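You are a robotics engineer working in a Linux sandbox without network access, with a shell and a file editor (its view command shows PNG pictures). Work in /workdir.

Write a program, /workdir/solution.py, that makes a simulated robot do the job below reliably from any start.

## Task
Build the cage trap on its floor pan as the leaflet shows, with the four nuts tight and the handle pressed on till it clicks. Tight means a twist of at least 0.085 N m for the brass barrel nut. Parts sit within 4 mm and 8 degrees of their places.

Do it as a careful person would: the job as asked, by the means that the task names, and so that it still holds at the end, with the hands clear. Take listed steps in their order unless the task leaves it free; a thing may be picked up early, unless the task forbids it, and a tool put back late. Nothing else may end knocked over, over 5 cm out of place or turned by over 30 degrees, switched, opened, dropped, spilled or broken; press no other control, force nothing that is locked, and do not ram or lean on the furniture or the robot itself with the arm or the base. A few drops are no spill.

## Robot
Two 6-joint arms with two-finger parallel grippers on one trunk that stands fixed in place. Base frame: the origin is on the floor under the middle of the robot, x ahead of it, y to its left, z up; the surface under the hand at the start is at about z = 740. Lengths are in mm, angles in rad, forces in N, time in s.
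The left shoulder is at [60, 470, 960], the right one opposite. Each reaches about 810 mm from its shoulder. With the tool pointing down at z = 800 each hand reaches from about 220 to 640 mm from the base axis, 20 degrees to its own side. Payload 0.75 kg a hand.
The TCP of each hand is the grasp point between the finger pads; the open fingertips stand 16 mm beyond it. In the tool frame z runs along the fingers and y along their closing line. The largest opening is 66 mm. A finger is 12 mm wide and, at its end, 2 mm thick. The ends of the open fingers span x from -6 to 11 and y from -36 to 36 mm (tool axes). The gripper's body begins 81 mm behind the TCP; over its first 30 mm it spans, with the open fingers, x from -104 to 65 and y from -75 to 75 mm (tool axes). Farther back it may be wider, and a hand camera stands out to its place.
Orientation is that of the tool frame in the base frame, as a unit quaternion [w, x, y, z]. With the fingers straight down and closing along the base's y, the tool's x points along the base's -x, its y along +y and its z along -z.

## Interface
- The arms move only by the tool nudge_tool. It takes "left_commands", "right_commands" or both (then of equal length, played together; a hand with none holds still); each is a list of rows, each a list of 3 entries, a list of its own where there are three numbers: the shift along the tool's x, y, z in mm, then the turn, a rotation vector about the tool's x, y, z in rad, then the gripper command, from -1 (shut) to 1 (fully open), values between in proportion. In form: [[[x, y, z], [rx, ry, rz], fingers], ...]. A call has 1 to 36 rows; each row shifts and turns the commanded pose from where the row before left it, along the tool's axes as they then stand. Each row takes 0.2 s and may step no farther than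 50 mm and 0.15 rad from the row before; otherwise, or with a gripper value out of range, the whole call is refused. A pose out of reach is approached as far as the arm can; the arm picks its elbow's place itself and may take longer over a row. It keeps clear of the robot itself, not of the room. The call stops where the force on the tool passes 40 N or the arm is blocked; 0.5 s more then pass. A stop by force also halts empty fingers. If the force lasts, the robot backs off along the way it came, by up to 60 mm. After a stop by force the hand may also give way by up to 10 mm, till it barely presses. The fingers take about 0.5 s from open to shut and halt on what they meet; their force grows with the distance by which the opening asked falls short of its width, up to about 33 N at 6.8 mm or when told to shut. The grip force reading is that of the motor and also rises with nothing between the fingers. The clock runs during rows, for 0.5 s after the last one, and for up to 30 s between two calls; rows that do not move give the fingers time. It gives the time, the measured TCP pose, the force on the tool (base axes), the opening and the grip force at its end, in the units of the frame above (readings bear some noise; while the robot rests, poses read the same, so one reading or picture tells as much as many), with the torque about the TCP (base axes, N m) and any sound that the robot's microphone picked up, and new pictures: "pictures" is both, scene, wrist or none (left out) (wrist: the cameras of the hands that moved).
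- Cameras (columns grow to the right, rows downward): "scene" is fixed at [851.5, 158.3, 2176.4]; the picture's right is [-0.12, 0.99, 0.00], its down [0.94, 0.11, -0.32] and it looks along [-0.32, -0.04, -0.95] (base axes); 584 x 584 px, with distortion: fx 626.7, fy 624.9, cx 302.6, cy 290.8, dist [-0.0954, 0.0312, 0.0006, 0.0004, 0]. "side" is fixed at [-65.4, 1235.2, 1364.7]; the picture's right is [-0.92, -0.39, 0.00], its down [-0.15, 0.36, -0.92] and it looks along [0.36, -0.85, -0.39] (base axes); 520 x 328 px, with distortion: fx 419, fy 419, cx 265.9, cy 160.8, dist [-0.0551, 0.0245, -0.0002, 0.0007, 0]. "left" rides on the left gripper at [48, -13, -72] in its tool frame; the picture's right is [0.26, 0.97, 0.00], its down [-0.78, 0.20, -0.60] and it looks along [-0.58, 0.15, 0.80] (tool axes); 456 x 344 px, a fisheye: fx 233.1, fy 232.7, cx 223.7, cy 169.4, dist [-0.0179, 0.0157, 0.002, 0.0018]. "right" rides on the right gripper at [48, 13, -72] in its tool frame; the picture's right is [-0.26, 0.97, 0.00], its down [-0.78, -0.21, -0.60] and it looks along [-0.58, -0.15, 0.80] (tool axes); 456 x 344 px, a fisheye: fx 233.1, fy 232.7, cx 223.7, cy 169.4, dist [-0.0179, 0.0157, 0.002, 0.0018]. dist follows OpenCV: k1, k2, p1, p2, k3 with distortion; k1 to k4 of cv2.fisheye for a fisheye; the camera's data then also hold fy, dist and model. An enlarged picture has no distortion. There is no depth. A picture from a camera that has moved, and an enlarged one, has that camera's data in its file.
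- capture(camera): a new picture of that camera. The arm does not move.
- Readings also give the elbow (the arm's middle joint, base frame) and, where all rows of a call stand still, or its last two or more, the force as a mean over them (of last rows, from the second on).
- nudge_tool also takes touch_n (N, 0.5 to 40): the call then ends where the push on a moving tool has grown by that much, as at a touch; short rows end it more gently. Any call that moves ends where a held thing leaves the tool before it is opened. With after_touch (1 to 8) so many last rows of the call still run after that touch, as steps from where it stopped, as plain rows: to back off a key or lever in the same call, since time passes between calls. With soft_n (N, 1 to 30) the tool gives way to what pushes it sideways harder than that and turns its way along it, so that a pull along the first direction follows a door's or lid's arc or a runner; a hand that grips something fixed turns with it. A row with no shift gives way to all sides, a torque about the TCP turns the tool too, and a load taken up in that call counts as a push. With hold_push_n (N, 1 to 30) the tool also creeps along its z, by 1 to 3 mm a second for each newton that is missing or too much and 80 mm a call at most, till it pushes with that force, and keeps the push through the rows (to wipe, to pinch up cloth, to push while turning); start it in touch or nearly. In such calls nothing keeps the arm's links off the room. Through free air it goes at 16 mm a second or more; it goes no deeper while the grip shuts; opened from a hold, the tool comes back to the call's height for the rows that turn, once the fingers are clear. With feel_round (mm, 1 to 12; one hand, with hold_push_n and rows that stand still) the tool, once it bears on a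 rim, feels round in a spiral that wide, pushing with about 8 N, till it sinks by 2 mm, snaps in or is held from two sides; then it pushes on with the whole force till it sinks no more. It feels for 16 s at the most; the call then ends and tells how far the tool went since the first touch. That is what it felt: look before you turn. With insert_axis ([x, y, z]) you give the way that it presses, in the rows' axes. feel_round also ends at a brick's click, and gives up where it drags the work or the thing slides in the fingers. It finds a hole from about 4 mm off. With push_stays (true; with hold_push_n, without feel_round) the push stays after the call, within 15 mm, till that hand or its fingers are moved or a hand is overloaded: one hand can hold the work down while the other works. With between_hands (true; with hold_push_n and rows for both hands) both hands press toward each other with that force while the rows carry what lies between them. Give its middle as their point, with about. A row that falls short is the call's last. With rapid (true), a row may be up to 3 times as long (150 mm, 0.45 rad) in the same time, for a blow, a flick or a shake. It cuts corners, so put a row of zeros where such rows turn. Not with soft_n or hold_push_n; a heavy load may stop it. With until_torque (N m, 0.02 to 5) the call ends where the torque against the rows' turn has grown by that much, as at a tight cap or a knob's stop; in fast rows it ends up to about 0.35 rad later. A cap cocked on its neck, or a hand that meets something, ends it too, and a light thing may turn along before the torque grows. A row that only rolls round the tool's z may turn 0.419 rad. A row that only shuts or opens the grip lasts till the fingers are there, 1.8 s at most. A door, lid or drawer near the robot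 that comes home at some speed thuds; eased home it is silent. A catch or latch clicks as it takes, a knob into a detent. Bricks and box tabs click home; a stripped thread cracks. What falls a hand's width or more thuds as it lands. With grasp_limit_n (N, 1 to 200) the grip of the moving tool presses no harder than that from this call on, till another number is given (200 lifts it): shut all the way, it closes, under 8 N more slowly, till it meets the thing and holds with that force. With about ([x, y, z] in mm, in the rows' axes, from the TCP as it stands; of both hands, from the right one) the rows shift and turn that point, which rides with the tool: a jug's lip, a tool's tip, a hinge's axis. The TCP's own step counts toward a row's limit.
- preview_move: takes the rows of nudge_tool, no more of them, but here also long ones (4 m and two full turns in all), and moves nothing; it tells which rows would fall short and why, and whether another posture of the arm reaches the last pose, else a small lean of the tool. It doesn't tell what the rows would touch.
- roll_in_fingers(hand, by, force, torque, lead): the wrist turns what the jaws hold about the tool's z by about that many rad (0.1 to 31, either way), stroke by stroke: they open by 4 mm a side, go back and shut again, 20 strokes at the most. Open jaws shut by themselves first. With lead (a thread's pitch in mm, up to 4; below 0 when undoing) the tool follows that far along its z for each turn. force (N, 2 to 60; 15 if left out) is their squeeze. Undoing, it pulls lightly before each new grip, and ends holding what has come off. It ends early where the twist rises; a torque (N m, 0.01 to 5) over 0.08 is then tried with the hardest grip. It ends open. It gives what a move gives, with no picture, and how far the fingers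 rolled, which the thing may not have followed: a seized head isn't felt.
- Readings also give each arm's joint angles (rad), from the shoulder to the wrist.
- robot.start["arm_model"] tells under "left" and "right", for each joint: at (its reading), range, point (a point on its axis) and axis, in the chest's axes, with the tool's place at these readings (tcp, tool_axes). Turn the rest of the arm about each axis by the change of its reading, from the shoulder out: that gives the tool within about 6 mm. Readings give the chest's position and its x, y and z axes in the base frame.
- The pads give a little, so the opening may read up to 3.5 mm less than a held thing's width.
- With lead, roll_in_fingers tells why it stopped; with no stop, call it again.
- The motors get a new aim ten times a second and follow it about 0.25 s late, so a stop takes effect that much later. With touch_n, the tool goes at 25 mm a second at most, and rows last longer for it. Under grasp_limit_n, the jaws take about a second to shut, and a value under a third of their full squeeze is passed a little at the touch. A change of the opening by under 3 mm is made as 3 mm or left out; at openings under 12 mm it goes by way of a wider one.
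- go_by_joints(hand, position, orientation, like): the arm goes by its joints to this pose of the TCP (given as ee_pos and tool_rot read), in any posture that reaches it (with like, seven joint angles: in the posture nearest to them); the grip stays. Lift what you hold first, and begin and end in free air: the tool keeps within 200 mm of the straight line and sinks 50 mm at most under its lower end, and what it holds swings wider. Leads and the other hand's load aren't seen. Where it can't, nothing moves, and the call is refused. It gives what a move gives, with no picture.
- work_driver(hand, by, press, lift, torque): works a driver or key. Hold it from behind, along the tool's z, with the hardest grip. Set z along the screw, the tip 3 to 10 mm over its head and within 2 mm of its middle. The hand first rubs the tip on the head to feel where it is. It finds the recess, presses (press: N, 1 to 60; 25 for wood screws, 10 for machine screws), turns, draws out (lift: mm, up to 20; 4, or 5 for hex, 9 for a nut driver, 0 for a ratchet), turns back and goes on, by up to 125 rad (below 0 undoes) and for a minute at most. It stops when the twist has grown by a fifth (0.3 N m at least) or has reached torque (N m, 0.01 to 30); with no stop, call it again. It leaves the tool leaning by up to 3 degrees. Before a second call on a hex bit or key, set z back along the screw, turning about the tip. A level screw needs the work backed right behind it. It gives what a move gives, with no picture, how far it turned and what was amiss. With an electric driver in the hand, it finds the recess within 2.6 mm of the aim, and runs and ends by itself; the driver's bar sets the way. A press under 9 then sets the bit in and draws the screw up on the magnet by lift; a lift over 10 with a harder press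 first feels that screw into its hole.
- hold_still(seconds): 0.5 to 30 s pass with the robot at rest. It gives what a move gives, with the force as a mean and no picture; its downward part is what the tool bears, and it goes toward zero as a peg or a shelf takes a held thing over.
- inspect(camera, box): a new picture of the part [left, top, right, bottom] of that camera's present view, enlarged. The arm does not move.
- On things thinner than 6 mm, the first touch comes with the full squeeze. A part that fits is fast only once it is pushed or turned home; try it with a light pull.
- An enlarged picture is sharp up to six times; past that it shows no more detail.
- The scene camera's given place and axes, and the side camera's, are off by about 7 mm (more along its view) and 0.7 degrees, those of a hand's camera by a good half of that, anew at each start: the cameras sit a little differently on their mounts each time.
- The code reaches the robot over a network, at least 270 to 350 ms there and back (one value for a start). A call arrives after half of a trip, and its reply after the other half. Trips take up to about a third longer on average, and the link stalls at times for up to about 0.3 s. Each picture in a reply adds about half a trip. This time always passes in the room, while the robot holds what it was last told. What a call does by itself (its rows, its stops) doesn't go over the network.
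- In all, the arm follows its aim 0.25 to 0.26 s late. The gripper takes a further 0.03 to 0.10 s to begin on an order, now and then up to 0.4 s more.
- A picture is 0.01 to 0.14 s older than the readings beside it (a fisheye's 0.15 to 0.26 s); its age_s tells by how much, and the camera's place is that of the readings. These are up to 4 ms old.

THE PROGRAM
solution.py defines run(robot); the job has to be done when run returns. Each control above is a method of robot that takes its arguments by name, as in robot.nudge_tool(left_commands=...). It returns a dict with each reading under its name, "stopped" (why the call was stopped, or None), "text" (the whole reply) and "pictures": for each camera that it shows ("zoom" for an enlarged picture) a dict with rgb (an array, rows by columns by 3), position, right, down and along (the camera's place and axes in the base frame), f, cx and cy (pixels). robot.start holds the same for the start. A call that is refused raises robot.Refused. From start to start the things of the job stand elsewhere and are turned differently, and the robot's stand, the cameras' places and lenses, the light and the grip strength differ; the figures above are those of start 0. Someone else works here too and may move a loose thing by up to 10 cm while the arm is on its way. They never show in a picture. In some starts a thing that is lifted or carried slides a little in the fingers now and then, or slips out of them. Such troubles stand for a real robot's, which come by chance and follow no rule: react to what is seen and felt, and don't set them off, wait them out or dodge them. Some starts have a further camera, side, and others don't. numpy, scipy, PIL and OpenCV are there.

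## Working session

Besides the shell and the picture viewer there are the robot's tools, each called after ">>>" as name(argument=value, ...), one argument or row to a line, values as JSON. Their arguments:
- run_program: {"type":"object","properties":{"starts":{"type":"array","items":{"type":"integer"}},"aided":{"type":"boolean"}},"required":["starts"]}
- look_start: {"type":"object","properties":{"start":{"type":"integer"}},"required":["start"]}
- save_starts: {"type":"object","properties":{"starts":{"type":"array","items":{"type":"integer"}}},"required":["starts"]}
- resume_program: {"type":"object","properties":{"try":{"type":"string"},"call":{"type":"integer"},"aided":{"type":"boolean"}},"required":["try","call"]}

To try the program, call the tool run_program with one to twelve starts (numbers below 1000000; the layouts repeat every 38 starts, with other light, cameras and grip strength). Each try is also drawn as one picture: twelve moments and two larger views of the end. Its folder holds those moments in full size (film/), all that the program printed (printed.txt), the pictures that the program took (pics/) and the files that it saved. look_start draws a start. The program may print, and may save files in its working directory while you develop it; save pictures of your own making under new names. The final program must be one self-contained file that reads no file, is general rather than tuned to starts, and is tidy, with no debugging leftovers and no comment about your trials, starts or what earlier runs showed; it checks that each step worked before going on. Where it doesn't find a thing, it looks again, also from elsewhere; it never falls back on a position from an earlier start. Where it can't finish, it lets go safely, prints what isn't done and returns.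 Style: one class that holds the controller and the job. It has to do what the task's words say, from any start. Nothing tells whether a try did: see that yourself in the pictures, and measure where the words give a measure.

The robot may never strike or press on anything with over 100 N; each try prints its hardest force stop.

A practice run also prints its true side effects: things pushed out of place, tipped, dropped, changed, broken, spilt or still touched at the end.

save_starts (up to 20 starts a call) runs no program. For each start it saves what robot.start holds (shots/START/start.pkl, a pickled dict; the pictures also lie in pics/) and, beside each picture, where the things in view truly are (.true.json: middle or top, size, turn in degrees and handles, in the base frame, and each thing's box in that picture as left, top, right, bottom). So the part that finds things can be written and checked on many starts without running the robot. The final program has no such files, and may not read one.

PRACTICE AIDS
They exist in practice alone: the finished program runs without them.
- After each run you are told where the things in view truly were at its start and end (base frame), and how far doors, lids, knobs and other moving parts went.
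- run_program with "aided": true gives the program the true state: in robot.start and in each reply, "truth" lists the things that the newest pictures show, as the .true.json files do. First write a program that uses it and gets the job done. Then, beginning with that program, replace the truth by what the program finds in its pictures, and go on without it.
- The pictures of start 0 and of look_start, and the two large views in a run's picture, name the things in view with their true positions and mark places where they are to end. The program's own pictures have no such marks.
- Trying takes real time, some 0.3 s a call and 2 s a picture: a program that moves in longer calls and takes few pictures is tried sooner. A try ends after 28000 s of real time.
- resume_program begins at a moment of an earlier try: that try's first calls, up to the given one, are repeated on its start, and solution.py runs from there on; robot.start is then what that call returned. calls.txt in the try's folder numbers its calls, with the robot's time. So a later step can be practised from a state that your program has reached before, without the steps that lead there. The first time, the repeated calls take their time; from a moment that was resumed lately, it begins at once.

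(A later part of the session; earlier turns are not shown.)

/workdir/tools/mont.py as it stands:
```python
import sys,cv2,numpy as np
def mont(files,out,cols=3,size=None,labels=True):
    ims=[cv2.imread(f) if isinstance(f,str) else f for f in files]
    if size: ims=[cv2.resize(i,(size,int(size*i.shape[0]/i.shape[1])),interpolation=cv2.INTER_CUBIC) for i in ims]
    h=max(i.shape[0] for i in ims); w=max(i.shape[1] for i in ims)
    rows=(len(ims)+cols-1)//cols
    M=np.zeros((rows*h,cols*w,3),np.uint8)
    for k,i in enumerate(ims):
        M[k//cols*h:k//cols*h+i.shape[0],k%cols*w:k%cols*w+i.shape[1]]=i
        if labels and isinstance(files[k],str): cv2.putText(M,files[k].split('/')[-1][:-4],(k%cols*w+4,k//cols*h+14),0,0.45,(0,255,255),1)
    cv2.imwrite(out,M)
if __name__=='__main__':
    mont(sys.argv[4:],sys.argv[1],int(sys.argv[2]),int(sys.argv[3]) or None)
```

View /workdir/v/a.png

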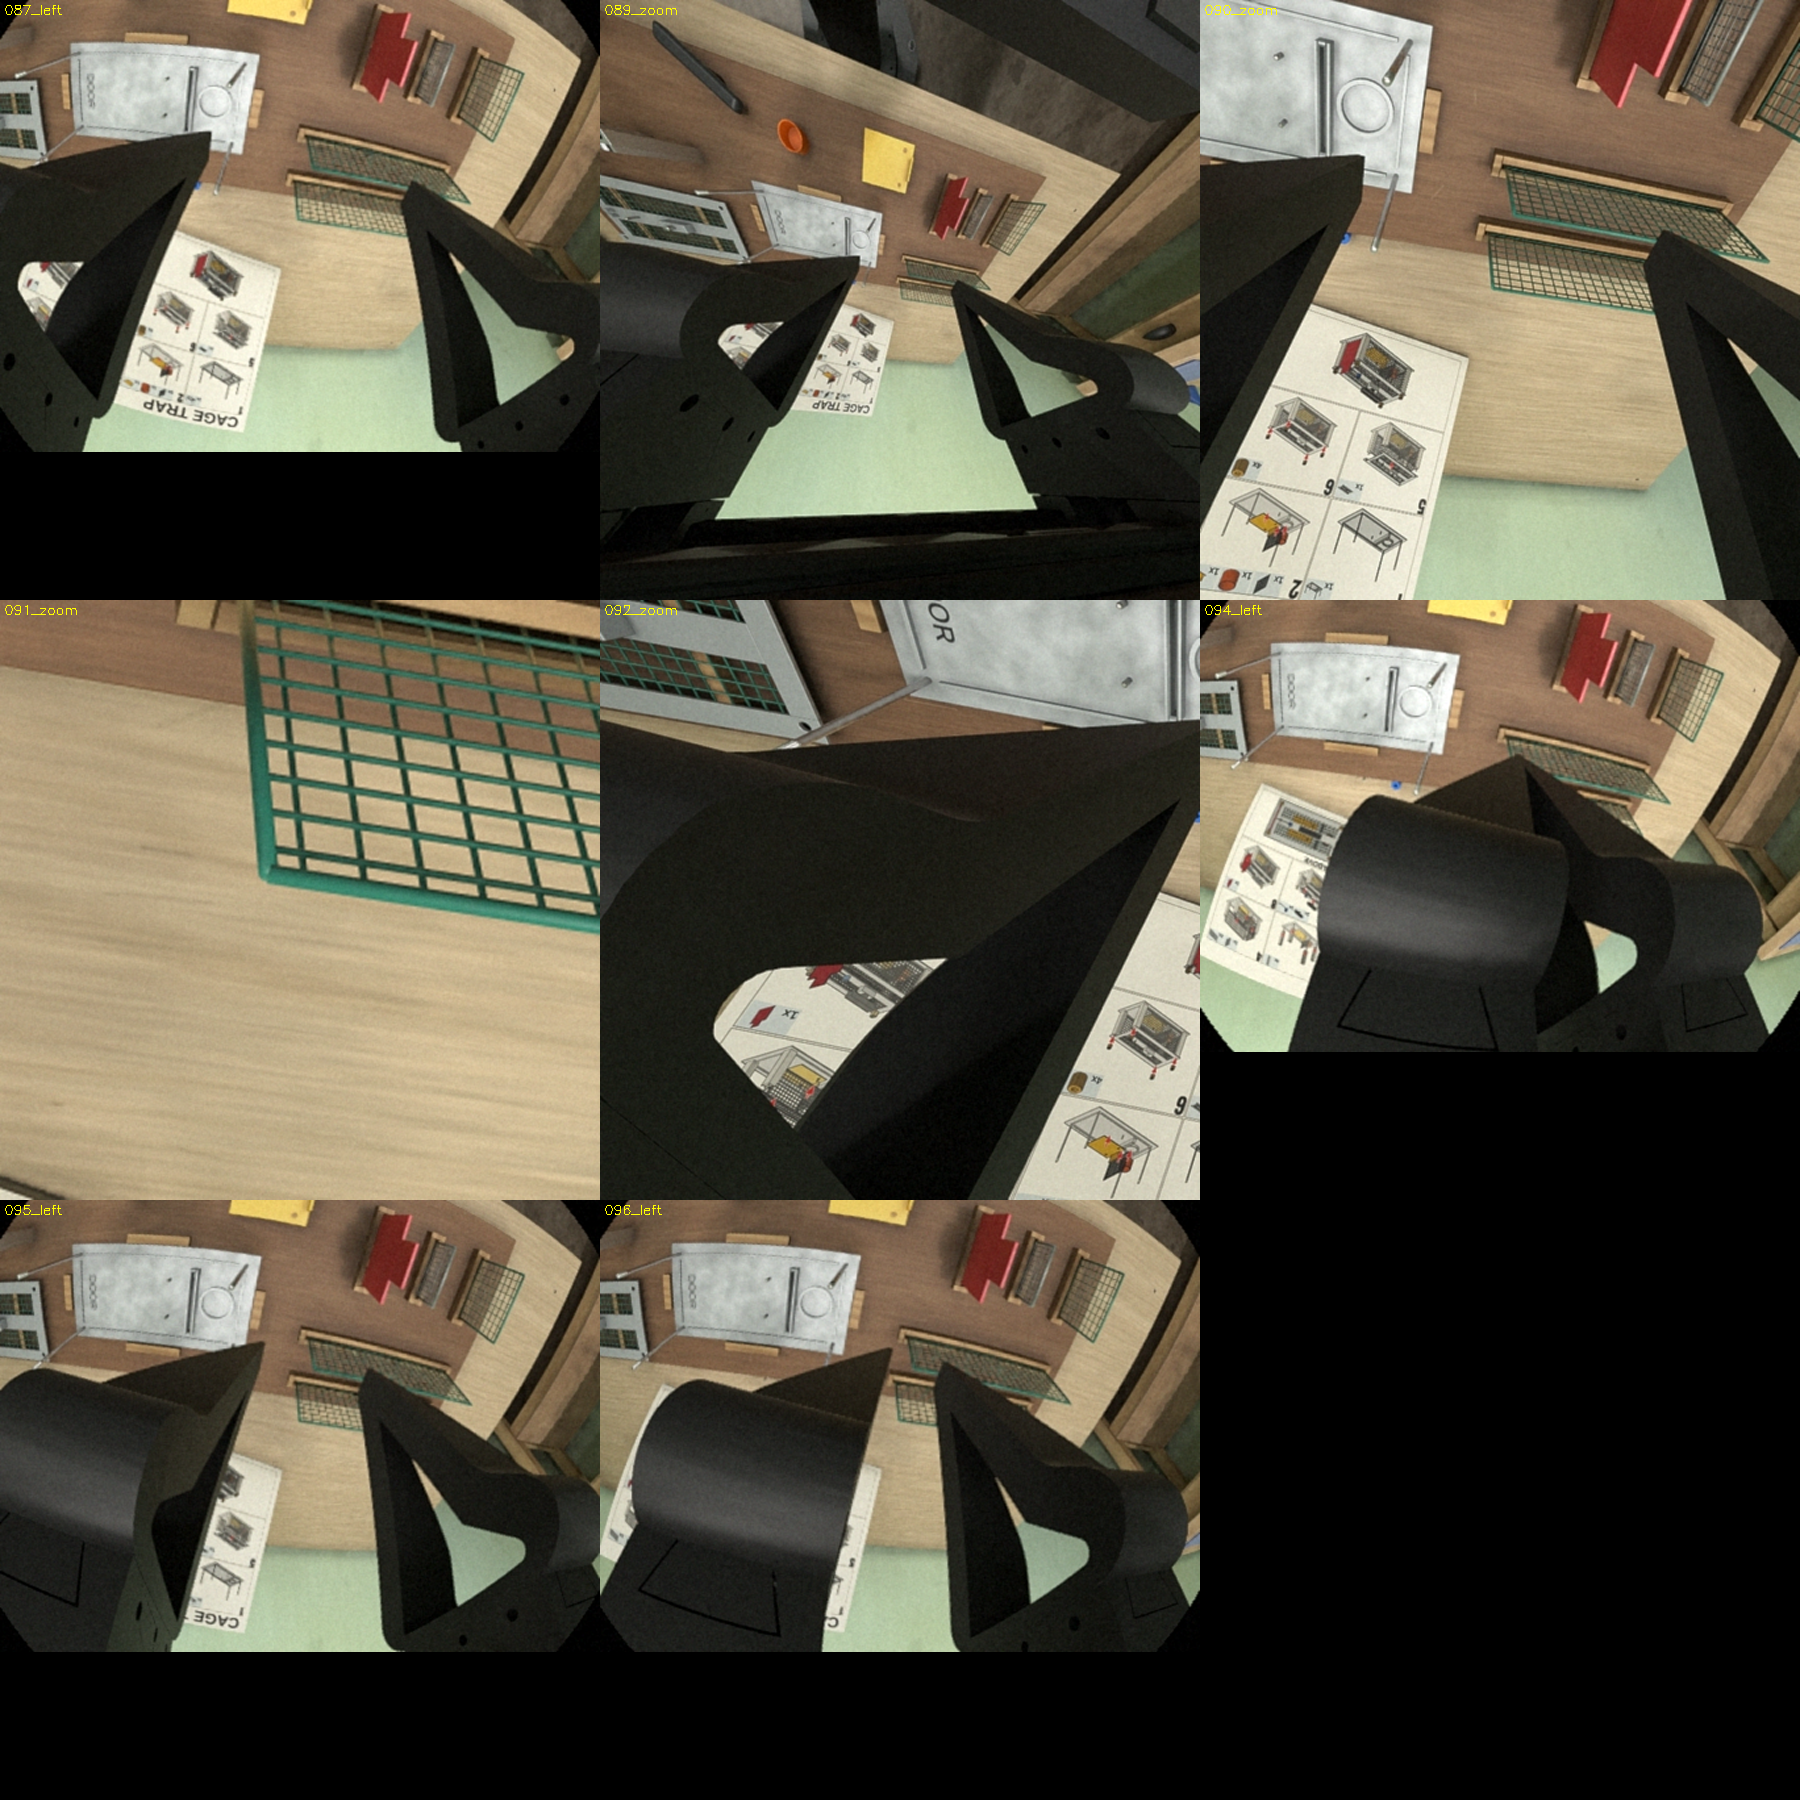

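```bash
cd /workdir
cat > tools/ortho.py <<'E'
import pickle,numpy as np,cv2,sys
def proj(c,P):
    R=np.array([c['right'],c['down'],c['along']]); X=(P-c['position'])@R.T
    x=X[...,0]/X[...,2]; y=X[...,1]/X[...,2]
    if 'dist' in c:
        k=c['dist']; r2=x*x+y*y; s=1+k[0]*r2+k[1]*r2*r2
        x,y=x*s+2*k[2]*x*y+k[3]*(r2+2*x*x), y*s+k[2]*(r2+2*y*y)+2*k[3]*x*y
    return np.stack([c['f']*x+c['cx'],c.get('fy',c['f'])*y+c['cy']],-1)
def back(c,uv,z):
    R=np.array([c['right'],c['down'],c['along']]); d=np.array([(uv[0]-c['cx'])/c['f'],(uv[1]-c['cy'])/c['f'],1])@R
    return c['position']+d*(z-c['position'][2])/d[2]
def height(c,uv,xy):
    R=np.array([c['right'],c['down'],c['along']]); d=np.array([(uv[0]-c['cx'])/c['f'],(uv[1]-c['cy'])/c['f'],1])@R
    t=(np.array(xy[:2])-c['position'][:2])@d[:2]/(d[:2]@d[:2]); return c['position']+t*d
E
python3 - <<'E'
import sys; sys.path.insert(0,'tools')
from ortho import *
import json
np.set_printoptions(precision=1,suppress=True)
def cam(n):
    c=json.load(open(f'runs/003_start1/pics/{n:03d}_zoom.json')); return {k:np.array(v) for k,v in c.items()}
o=np.array([50,50,0])
c=cam(15)
print('treadle',[back(c,p,768)-o for p in [(166,835-584),(361,800-584),(406,960-584),(202,997-584),(200,857-584),(340,831-584),(219,827-584),(310,811-584)]])
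c=cam(13)
print('pan',[back(c,(p[0]-584,p[1]),761)-o for p in [(677,321),(1048,253),(724,341),(1021,284),(870,504),(1015,475),(749,336),(999,291),(798,457),(1044,408)]])
print(height(c,(702-584,50),back(c,(724-584,341),761)), height(c,(870-584,481),back(c,(870-584,504),761)), height(c,(1045-584,376),back(c,(1044-584,408),761)))
print('ring',[back(c,(p[0]-584,p[1]),767)-o for p in [(831,356),(959,353),(841,356),(949,353),(895,309)]])
c=cam(14)
print('pan',[back(c,(p[0]-1168,p[1]),761)-o for p in [(1690,379),(1631,353),(1290,426),(1318,420),(1606,361),(1621,331)]])
c=cam(20)
print('roof',[back(c,(p[0],p[1]-584),772)-o for p in [(395,621),(371,653),(18,732),(338,633),(361,676),(32,702),(50,744),(164,719),(245,701),(311,1019),(369,1004)]])
c=cam(22)
print('roof',[back(c,(p[0]-584,p[1]-584),772)-o for p in [(1135,997),(1070,1015),(1076,973),(670,1079),(644,1129),(710,1110),(693,1056),(1043,966),(1022,924),(677,1013),(786,822),(825,965),(841,960),(862,956),(876,951),(690,654),(741,641)]])
g=pickle.load(open('runs/005_start1/geo.pkl','rb'))
names=set()
for k,v in g.items():
    if k.startswith('truth') and v:
        for t in (v if isinstance(v,list) else v['things']): names.add((t['name'],tuple(t['centre']),tuple(t['size'])))
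print(len(names),{n[0] for n in names})
ims=[]
for s in [2,4,8,10]:
    g=pickle.load(open(f'runs/005_start{s}/geo.pkl','rb')); c=g['pics']['scene']
    X,Y=np.meshgrid(np.arange(1050,150,-1.5),np.arange(700,-650,-1.5),indexing='ij')
    P=np.stack([X,Y,0*X+758],-1)+g['o']; m=proj(c,P).astype(np.float32)
    ims.append(cv2.remap(c['rgb'][:,:,::-1].copy(),m[...,0],m[...,1],1))
from mont import mont
mont(ims,'v/a.png',2)
E
```

```text
treadle [array([300.6, 228.5, 768. ]), array([368.9, 230.8, 768. ]), array([369.2, 145.1, 768. ]), array([301.2, 143.7, 768. ]), array([310.3, 214.1, 768. ]), array([359., 216., 768.]), array([318.9, 228.3, 768. ]), array([350.7, 229.2, 768. ])]
pan [array([415.9, 192.1, 761. ]), array([549.5, 196.2, 761. ]), array([429.3, 177.9, 761. ]), array([535.7, 182.2, 761. ]), array([458.2,  87.4, 761. ]), array([507.5,  89.1, 761. ]), array([438.1, 178.4, 761. ]), array([527.3, 180.4, 761. ]), array([440.6, 115. , 761. ]), array([525.8, 118.3, 761. ])]
[477.  228.3 880.5] [508.2 137.4 771.2] [575.6 168.4 775.1]
ring [array([461.3, 154.6, 767. ]), array([503.5, 145.6, 767. ]), array([464.6, 153.8, 767. ]), array([500.3, 146.4, 767. ]), array([488.2, 173. , 767. ])]
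pan [array([551.2, -56.8, 761. ]), array([537.4, -42.5, 761. ]), array([430.9, -45.6, 761. ]), array([439.5, -45.3, 761. ]), array([529.1, -43.7, 761. ]), array([537.3, -33.1, 761. ])]
roof [array([ 594.9, -111.5,  772. ]), array([ 583.9, -121.1,  772. ]), array([ 477.3, -124. ,  772. ]), array([ 577.3, -111.7,  772. ]), array([ 578. , -128.5,  772. ]), array([ 484.3, -114.6,  772. ]), array([ 484.7, -130.3,  772. ]), array([ 518.6, -129.6,  772. ]), array([ 542.9, -129. ,  772. ]), array([ 523.8, -234.3,  772. ]), array([ 540.2, -233.6,  772. ])]
roof [array([ 596.7, -355.1,  772. ]), array([ 579.2, -355.6,  772. ]), array([ 585.5, -345.6,  772. ]), array([ 478.8, -347.6,  772. ]), array([ 468.4, -358.1,  772. ]), array([ 485.3, -357.4,  772. ]), array([ 486.2, -343.3,  772. ]), array([ 578.4, -341.9,  772. ]), array([ 578.2, -329.9,  772. ]), array([ 486.4, -331.7,  772. ]), array([ 531.8, -288.4,  772. ]), array([ 526.3, -328.4,  772. ]), array([ 530.7, -328.1,  772. ]), array([ 536.1, -328.4,  772. ]), array([ 540., -328.,  772.]), array([ 525.8, -234.5,  772. ]), array([ 540.5, -233.9,  772. ])]
16 {'red drop shutter', 'orange bait cup', 'brass barrel nut', 'yellow treadle', 'green end panel', 'trap roof', 'grooved corner post', 'blue trigger lever', 'low grey bait guard', 'long green side panel'}
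```

View /workdir/v/a.png

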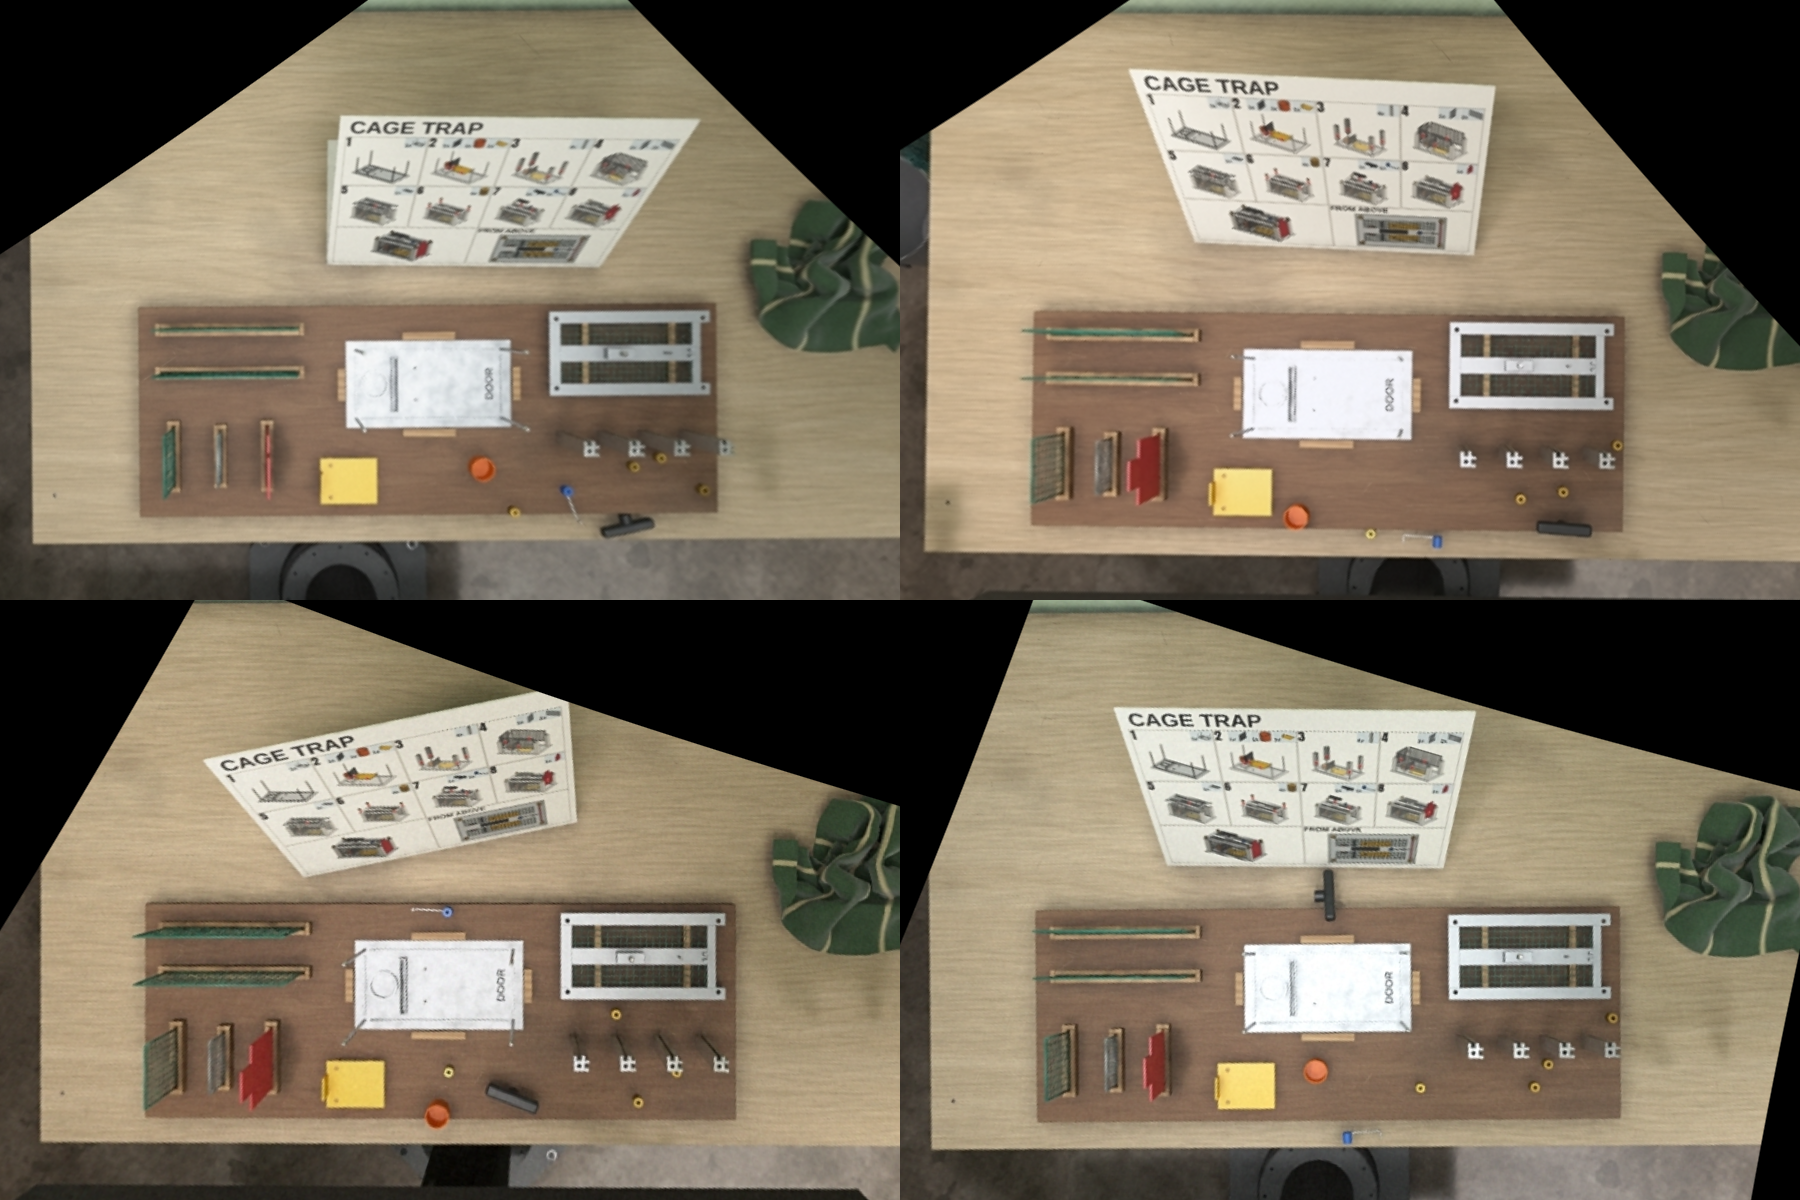

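```bash
cd /workdir; cat > tools/geo.py <<'E'
"""Measuring tool: parametric edge model fitted to enlarged pictures."""
import numpy as np, cv2, pickle
from scipy.spatial.transform import Rotation as Rot
def box(x0,x1,y0,y1,z0,z1,draw=True): return ('box',np.array([x0,y0,z0],float),np.array([x1,y1,z1],float),draw)
def cbox(x,y,hx,hy,z0,z1,draw=True): return box(x-hx,x+hx,y-hy,y+hy,z0,z1,draw)
def cyl(a,b,r,rims=True): return ('cyl',np.array(a,float),np.array(b,float),r,rims)
def ring(c,r,n=(0,0,1)): return ('ring',np.array(c,float),np.array(n,float),r)
def ball(c,r): return ('ball',np.array(c,float),r)
def line(a,b): return ('line',np.array(a,float),np.array(b,float))
def rect(x,y,hx,hy,z):
    c=[(x-hx,y-hy,z),(x+hx,y-hy,z),(x+hx,y+hy,z),(x-hx,y+hy,z)]
    return [line(c[i],c[(i+1)%4]) for i in range(4)]
def basis(n):
    n=n/np.linalg.norm(n); u=np.cross(n,[0.3,0.5,0.81]); u/=np.linalg.norm(u); return u,np.cross(n,u),n
def circle(c,n,r,k=16):
    u,v,_=basis(n); a=np.arange(k)*2*np.pi/k
    d=np.outer(np.cos(a),u)+np.outer(np.sin(a),v); t=np.outer(-np.sin(a),u)+np.outer(np.cos(a),v)
    return np.stack([c+r*d-0.05*t,c+r*d+0.05*t],1)
E12=np.array([[[ (0 if ax==k else (i if k==(ax+1)%3 else j)) for k in range(3)],[ (1 if ax==k else (i if k==(ax+1)%3 else j)) for k in range(3)]] for ax in range(3) for i in (0,1) for j in (0,1)])
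def segs(p,eye):
    if p[0]=='box': return p[1]+E12*(p[2]-p[1]) if p[3] else np.zeros((0,2,3))
    if p[0]=='line': return np.array([[p[1],p[2]]])
    if p[0]=='ring': return circle(p[1],p[2],p[3])
    if p[0]=='ball': return circle(p[1],eye-p[1],p[2],10)
    a,b,r=p[1:4]; n=(b-a)/np.linalg.norm(b-a); e=eye-a; e=e-(e@n)*n; d=np.linalg.norm(e); e/=d; s=np.cross(n,e); k=min(r/d,1)
    out=[np.array([[a+r*(k*e+g*np.sqrt(1-k*k)*s),b+r*(k*e+g*np.sqrt(1-k*k)*s)] for g in (-1,1)])]
    if p[4]: out+=[circle(a,n,r),circle(b,n,r)]
    return np.concatenate(out)
def planes(p):
    if p[0]=='box': return np.r_[np.eye(3),-np.eye(3)],np.r_[p[2],-p[1]]
    if p[0]=='cyl':
        u,v,n=basis(p[2]-p[1]); a=np.arange(12)*np.pi/6; N=np.outer(np.cos(a),u)+np.outer(np.sin(a),v)
        return np.r_[N,[n],[-n]],np.r_[N@p[1]+p[3]*0.965,n@p[2],-n@p[1]]
def hidden(prims,P,eye):
    H=np.zeros(len(P),bool); D=eye-P
    for p in prims:
        pl=planes(p)
        if pl is None: continue
        N,d=pl; num=d-0.08-P@N.T; den=D@N.T; den[abs(den)<1e-9]=1e-9; t=num/den
        H|=np.maximum(np.where(den<0,t,0).max(1),0)<np.where(den>0,t,1).min(1)
    return H
def project(cam,P):
    X=(P-cam['p'])@cam['R'].T
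    return X[:,:2]/X[:,2:]*cam['f']+cam['c'],X[:,2]
def samples(prims,cam,step=7):
    S=[segs(p,cam['p']) for p in prims]; pid=np.concatenate([[i]*len(s) for i,s in enumerate(S)]).astype(int); S=np.concatenate(S)
    a,za=project(cam,S[:,0]); b,zb=project(cam,S[:,1]); n=np.clip((np.linalg.norm(a-b,axis=1)/step).astype(int),1,400); n[(za<5)|(zb<5)]=300
    e=np.repeat(np.arange(len(S)),n); fr=np.concatenate([(np.arange(k)+.5)/k for k in n])
    P=S[e,0]+fr[:,None]*(S[e,1]-S[e,0]); uv,z=project(cam,P); h,w=cam['img'].shape[:2]
    ok=(z>5)&(uv[:,0]>4)&(uv[:,0]<w-5)&(uv[:,1]>4)&(uv[:,1]<h-5)
    e,fr,P,uv=e[ok],fr[ok],P[ok],uv[ok]; ok=~hidden(prims,P,cam['p']); e,fr,P,uv=e[ok],fr[ok],P[ok],uv[ok]
    T=S[e,1]-S[e,0]; T/=np.linalg.norm(T,axis=1)[:,None]; t=project(cam,P+0.1*T)[0]-uv; t/=np.linalg.norm(t,axis=1)[:,None]+1e-12
    return dict(e=e,fr=fr,P=P,uv=uv,n=np.c_[-t[:,1],t[:,0]],pid=pid[e])
def search(img,uv,n,R,K=4):
    k=np.arange(-R-2,R+3); t=np.c_[n[:,1],-n[:,0]]; prof=0
    for s in (-1.5,0,1.5):
        m=(uv[:,None]+k[None,:,None]*n[:,None]+s*t[:,None]).astype(np.float32)
        prof=prof+cv2.remap(img,m[...,0],m[...,1],cv2.INTER_LINEAR,borderMode=cv2.BORDER_REPLICATE).astype(np.float32)/3
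    g=np.linalg.norm(prof[:,2:]-prof[:,:-2],axis=2); a,b,c=g[:,:-2],g[:,1:-1],g[:,2:]
    s=np.where((b>a)&(b>=c),b,0); off=np.arange(-R,R+1)+0.5*(a-c)/np.minimum(a-2*b+c,-1e-6)
    i=np.argsort(-s,1)[:,:K]; s=np.take_along_axis(s,i,1); off=np.where(s>0,np.take_along_axis(off,i,1),99)
    return off,np.clip((s-10)/30,0,1)
def dpix(cam,P,n):
    X=(P-cam['p'])@cam['R'].T; g=np.c_[n,-(n*X[:,:2]).sum(1)/X[:,2]]*(cam['f']/X[:,2:]); return g@cam['R']
def shift(img,uv,n,R,blur=1.5):
    im=cv2.GaussianBlur(img.astype(np.float32),(0,0),1); gx=cv2.Sobel(im,-1,1,0)/4; gy=cv2.Sobel(im,-1,0,1)/4
    mag=np.sqrt((gx*gx+gy*gy).sum(2))+1e-3; b=np.round(np.arctan2(n[:,1],n[:,0])/np.pi*8).astype(int)%8; acc=np.zeros((2*R+1,2*R+1),np.float32)
    for k in range(8):
        g=np.linalg.norm(gx*np.cos(k*np.pi/8)+gy*np.sin(k*np.pi/8),axis=2); m=(g/mag)**8*np.clip((g-6)/30,0,1); m=np.pad(cv2.GaussianBlur(m.astype(np.float32),(0,0),blur),R)
        for u,v in np.round(uv[b==k]).astype(int): acc+=m[v:v+2*R+1,u:u+2*R+1]
    return acc
def draw(cam,s,sc=1):
    im=cv2.resize(cam['img'][:,:,::-1],None,fx=sc,fy=sc,interpolation=cv2.INTER_CUBIC)
    for u,v in s['uv']: cv2.circle(im,(int(((u+.5)*sc-.5)*16),int(((v+.5)*sc-.5)*16)),14,(0,0,255),-1,cv2.LINE_AA,4)
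    return im
E
cat > tools/meas.py <<'E'
import sys; sys.path.insert(0,'tools')
from geo import *
from mont import mont
np.set_printoptions(precision=2,suppress=True,linewidth=160)
P0=dict(px=470,py=62,phx=67,phy=125,pz=3,rx=53,ry=111,rr=2.5,rtop=122,pinx=24,piny=20,pinr=2,pintop=14,sy=53,shx=42,shy=4.5,stop=17,six=39,siy=2.5,cy=83,cro=21.5,cri=18.5,ctop=9,
 ribl=101,ribs=45,ribw=1.2,ribz=6,bx0=270,bx1=590,by0=-380,by1=490,clx=73,cly=131,clw=6,cll=40,cls=25,clz=8,
 rfz0=12,rfz1=14,rfr=3.5,rfy0=-103,rfy1=-93,rfy2=103,rfx=46,rfm=12,bly0=0,bly1=40,blx=8,blz=30,sty=14,str=4,stz=44,lpy=-53,lpr=2,lpz=34,
 trz=10,trh=28,trr=3.2,tabx=16,tabt=3,raw=7,raz=16,rae=9,poc=7,por=3.5,pog=2.5)
def model(p,cam=None):
    class O: pass
    o=O(); o.__dict__.update(p); M=[]
    def at(x,y,L):
        for q in L:
            q=list(q); d=np.array([x,y,758.]); q[1]=q[1]+d
            if q[0] in('box','cyl','line'): q[2]=q[2]+d
            M.append(tuple(q))
    at(0,0,[box(o.bx0,o.bx1,o.by0,o.by1,-18,0)])
    L=[cbox(0,0,o.phx,o.phy,0,o.pz),cbox(0,o.sy,o.shx,o.shy,o.pz,o.stop)]+rect(0,o.sy,o.six,o.siy,o.stop)+[cyl((0,o.cy,o.pz),(0,o.cy,o.ctop),o.cro),ring((0,o.cy,o.ctop),o.cri)]
    for a in(-1,1):
        for b in(-1,1): L+=[cyl((a*o.rx,b*o.ry,o.pz),(a*o.rx,b*o.ry,o.rtop-o.rr),o.rr,False),ball((a*o.rx,b*o.ry,o.rtop-o.rr),o.rr),ring((a*o.rx,b*o.ry,o.pz),o.rr)]
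        L+=[cyl((a*o.pinx,o.piny,o.pz),(a*o.pinx,o.piny,o.pintop),o.pinr),cbox(a*o.rx,0,o.ribw,o.ribl,o.pz,o.ribz),cbox(0,a*o.ry,o.ribs,o.ribw,o.pz,o.ribz)]
        L+=[cbox(a*o.clx,0,o.clw,o.cll,0,o.clz),cbox(0,a*o.cly,o.cls,o.clw,0,o.clz)]
    at(o.px,o.py,L)
    L=[box(-o.rfx,o.rfx,o.rfy0,o.rfy1,o.rfz0,o.rfz1),box(-o.rfx,o.rfx,o.rfy2,120,o.rfz0,o.rfz1),box(-o.rfm,o.rfm,o.rfy1,o.rfy2,o.rfz0,o.rfz1),box(-o.blx,o.blx,o.bly0,o.bly1,o.rfz1,o.blz),cyl((0,o.sty,o.blz),(0,o.sty,o.stz),o.str),cyl((0,o.lpy,o.rfz1),(0,o.lpy,o.lpz),o.lpr)]
    for a in(-1,1):
        L+=[cbox(a*(63+o.rfx)/2,0,(63-o.rfx)/2,120,o.rfz0,o.rfz1)]+[ring((a*o.rx,b*o.ry,o.rfz1),o.rfr) for b in(-1,1)]
    at(515,-240,L)
    at(325,182.5,[cbox(0,0,34,42.5,8,o.trz),box(-o.tabx,o.tabx,42.5-o.tabt,42.5,o.trz,32)]+[ring((a*o.pinx,o.trh,o.trz),o.trr) for a in(-1,1)])
    for x in (490,555): at(x,360,[cbox(0,0,o.raw,102+o.rae,0,o.raz),cbox(0,0,1,102,0,99,False)])
    for y,h,z in((445,44,99),(375,38,61),(305,44,135)): at(365,y,[cbox(0,0,h+o.rae,o.raw,0,o.raz),cbox(0,0,h,1,0,z,False)])
    for k in range(4):
        at(385,-140-62*k,[cbox(0,0,o.poc,o.poc,0,105),ring((0,0,105),o.por),box(o.poc,13,o.pog,o.poc,0,105),box(o.poc,13,-o.poc,-o.pog,0,105),box(o.pog,o.poc,-13,-o.poc,0,105),box(-o.poc,-o.pog,-13,-o.poc,0,105)])
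    return M
def load():
    G=[]
    for s in [1,2,4,6,8,10,11,19]:
        g=pickle.load(open(f'runs/005_start{s}/geo.pkl','rb'))
        for c in('scene','side'):
            V=[(k,v) for k,v in g['pics'].items() if k.startswith(c+'_')]
            if not V: continue
            v=V[0][1]; R=np.array([v['right'],v['down'],v['along']]); R=Rot.from_matrix(R).as_matrix()
            G.append(dict(name=f'{s}{c}',p=v['position']-g['o'],R=R,p0=v['position']-g['o'],R0=R,V=[dict(k=k,f=v['f'],c=np.array([v['cx'],v['cy']])-0.5,img=v['rgb']) for k,v in V]))
    return G
def cams(g,all=False): return [dict(v,p=g['p'],R=g['R']) for v in g['V'] if all or v['k'].split('_')[1] not in('cup','lever','nut')]
if __name__=='__main__':
    G=load(); p=dict(P0); M=model(p)
    for g in G:
        acc=0
        for c in cams(g):
            s=samples(M,c,12); acc=acc+shift(c['img'],s['uv'],s['n'],110,2.5)
        v,u=np.unravel_index(acc.argmax(),acc.shape); d=np.array([u,v])-110; f=np.mean([c['f'] for c in g['V']])
        g['R']=Rot.from_rotvec([-d[1]/f,d[0]/f,0]).as_matrix()@g['R']; print(g['name'],d,acc.max()/acc.mean())
    names=list(p); n=len(names)
    for it,(R,sig,free) in enumerate([(14,6,0),(10,4,0),(10,4,1),(8,3,1),(6,2,1),(4,1.3,1),(4,1,1),(3,0.8,1)]):
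        M=model(p); Ms=[model(dict(p,**{k:p[k]+0.01})) for k in names] if free else []
        ch=[[i for i,(a,b) in enumerate(zip(M,m)) if any(np.any(x!=y) for x,y in zip(a,b))] for m in Ms]
        D=[]
        for gi,g in enumerate(G):
            S0=[segs(q,g['p']) for q in M]; st=np.cumsum([0]+[len(s) for s in S0]); dS=np.zeros((n,st[-1],2,3))
            for j,m in enumerate(Ms):
                for i in ch[j]: dS[j,st[i]:st[i+1]]=(segs(m[i],g['p'])-S0[i])/0.01
            JJ=[];OO=[];WW=[]
            for c in cams(g):
                s=samples(M,c)
                if len(s['P'])==0: continue
                off,w=search(c['img'],s['uv'],s['n'],R); gp=dpix(c,s['P'],s['n'])
                dP=dS[:,s['e'],0]*(1-s['fr'][:,None])+dS[:,s['e'],1]*s['fr'][:,None]
                JJ.append(np.c_[(dP*gp).sum(2).T,-gp,-np.cross(s['P']-c['p'],gp)]);OO.append(off);WW.append(w)
            D.append((np.r_[np.arange(n),n+6*gi+np.arange(6)],np.concatenate(JJ),np.concatenate(OO),np.concatenate(WW)))
        x=np.zeros(n+6*len(G))
        for k in range(8):
            H=np.diag(np.r_[np.ones(n)/1,np.tile([1/25]*3+[1/0.01**2]*3,len(G))]); b=np.zeros(len(x)); tot=0;ss=0;N=0
            for idx,J,off,w in D:
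                r=off-(J@x[idx])[:,None]; W=w*np.exp(-r*r/2/sig**2); W=W/(W.sum(1,keepdims=True)+0.15); ws=W.sum(1)
                H[np.ix_(idx,idx)]+=J.T@(J*ws[:,None])/sig**2; b[idx]+=J.T@(W*off).sum(1)/sig**2; tot+=ws.sum(); ss+=(W*r*r).sum();N+=len(J)
            x=np.linalg.solve(H,b)
        print(it,tot/N,np.sqrt(ss/tot),flush=True)
        for j,k in enumerate(names): p[k]+=x[j]
        for gi,g in enumerate(G):
            d=x[n+6*gi:n+6*gi+6]; g['p']=g['p']+d[:3]; g['R']=g['R']@Rot.from_rotvec(d[3:]).as_matrix().T
    print(' '.join(f'{k}={v:.2f}' for k,v in p.items()))
    for g in G: print(g['name'],g['R']@(g['p']-g['p0']),np.degrees(Rot.from_matrix(g['R']@g['R0'].T).as_rotvec()))
    pickle.dump((p,[(g['p'],g['R']) for g in G]),open('meas.pkl','wb'))
    M=model(p); C=cams(G[0]); mont([draw(c,samples(M,c)) for c in [C[i] for i in (0,1,3,4,6,7)]],'v/a.png',3)
E
time python3 tools/meas.py
```

```text
1scene [ 36 -16] 3.7433386
1side [ -5 -18] 4.0884256
2scene [-15   9] 4.412801
2side [-10  -3] 4.139621
4scene [-26 -12] 4.3933115
4side [17 14] 3.9063594
6scene [ 14 -28] 5.3483067
6side [ 8 -4] 5.414354
8scene [-45  29] 4.8481092
8side [21 13] 4.4291196
10scene [1 4] 4.98151
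10side [-17   6] 3.9526992
11scene [-12 -48] 5.213976
11side [ 1 23] 4.372645
19scene [  2 -13] 4.802038
19side [-23  18] 3.8975294
0 0.8034490438728491 4.552986394003433
1 0.7816826635250532 3.213096284194422
2 0.7917740950217017 2.7986527401258647
3 0.7814755105442877 2.043610400969475
4 0.771287866918566 1.230963502071774
5 0.7415299229969675 0.7852900983371746
6 0.7225184135989675 0.6157497280335616
7 0.7055296062873441 0.521537300737489
px=469.98 py=60.04 phx=65.57 phy=124.61 pz=3.04 rx=52.01 ry=109.99 rr=2.36 rtop=121.50 pinx=23.99 piny=20.03 pinr=1.95 pintop=13.16 sy=50.37 shx=41.63 shy=3.38 stop=16.55 six=40.10 siy=1.84 cy=82.07 cro=17.94 cri=18.05 ctop=8.52 ribl=101.86 ribs=44.02 ribw=1.27 ribz=6.81 bx0=270.31 bx1=589.61 by0=-379.79 by1=499.53 clx=72.94 cly=131.91 clw=5.80 cll=39.72 cls=24.73 clz=7.76 rfz0=15.03 rfz1=15.04 rfr=3.46 rfy0=-105.95 rfy1=-94.19 rfy2=104.15 rfx=45.62 rfm=11.91 bly0=0.31 bly1=39.72 blx=7.62 blz=31.84 sty=10.29 str=7.73 stz=47.17 lpy=-52.08 lpr=1.97 lpz=33.37 trz=9.90 trh=27.58 trr=3.07 tabx=15.95 tabt=2.69 raw=9.10 raz=16.15 rae=9.19 poc=6.92 por=3.10 pog=2.11
1scene [ 1.59 -1.51  6.52] [ 0.46  0.75 -1.24]
1side [ 1.78 -0.57 -3.11] [ 0.44 -0.01  0.11]
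2scene [  2.99  -3.8  -14.49] [-0.08 -0.14 -0.42]
2side [1.25 0.46 3.56] [ 0.07 -0.15  0.36]
4scene [2.23 4.13 9.27] [ 0.14 -0.24  0.68]
4side [-0.42  2.69 -6.83] [-0.48  0.41 -0.34]
6scene [2.66 3.5  6.64] [ 0.41  0.32 -0.1 ]
6side [0.78 1.22 0.42] [0.1  0.29 0.18]
8scene [ 5.23 -6.85 13.01] [-0.08 -0.51  0.22]
8side [-4.39 -3.41  2.75] [-0.06  0.19 -0.28]
10scene [-0.66  4.1  -4.42] [-0.25 -0.1  -0.38]
10side [  1.24  -1.64 -16.36] [-0.03 -0.26 -0.13]
11scene [-3.69  1.28  5.86] [ 0.96 -0.54 -0.24]
11side [-1.47 -1.16 -0.86] [-0.47 -0.09 -0.16]
19scene [7.7  3.41 2.91] [ 0.2   0.51 -0.65]
19side [ 3.7   0.17 -5.92] [-0.41 -0.46 -0.17]
real	1m9.919s
user	1m12.924s
sys	0m2.132s
```

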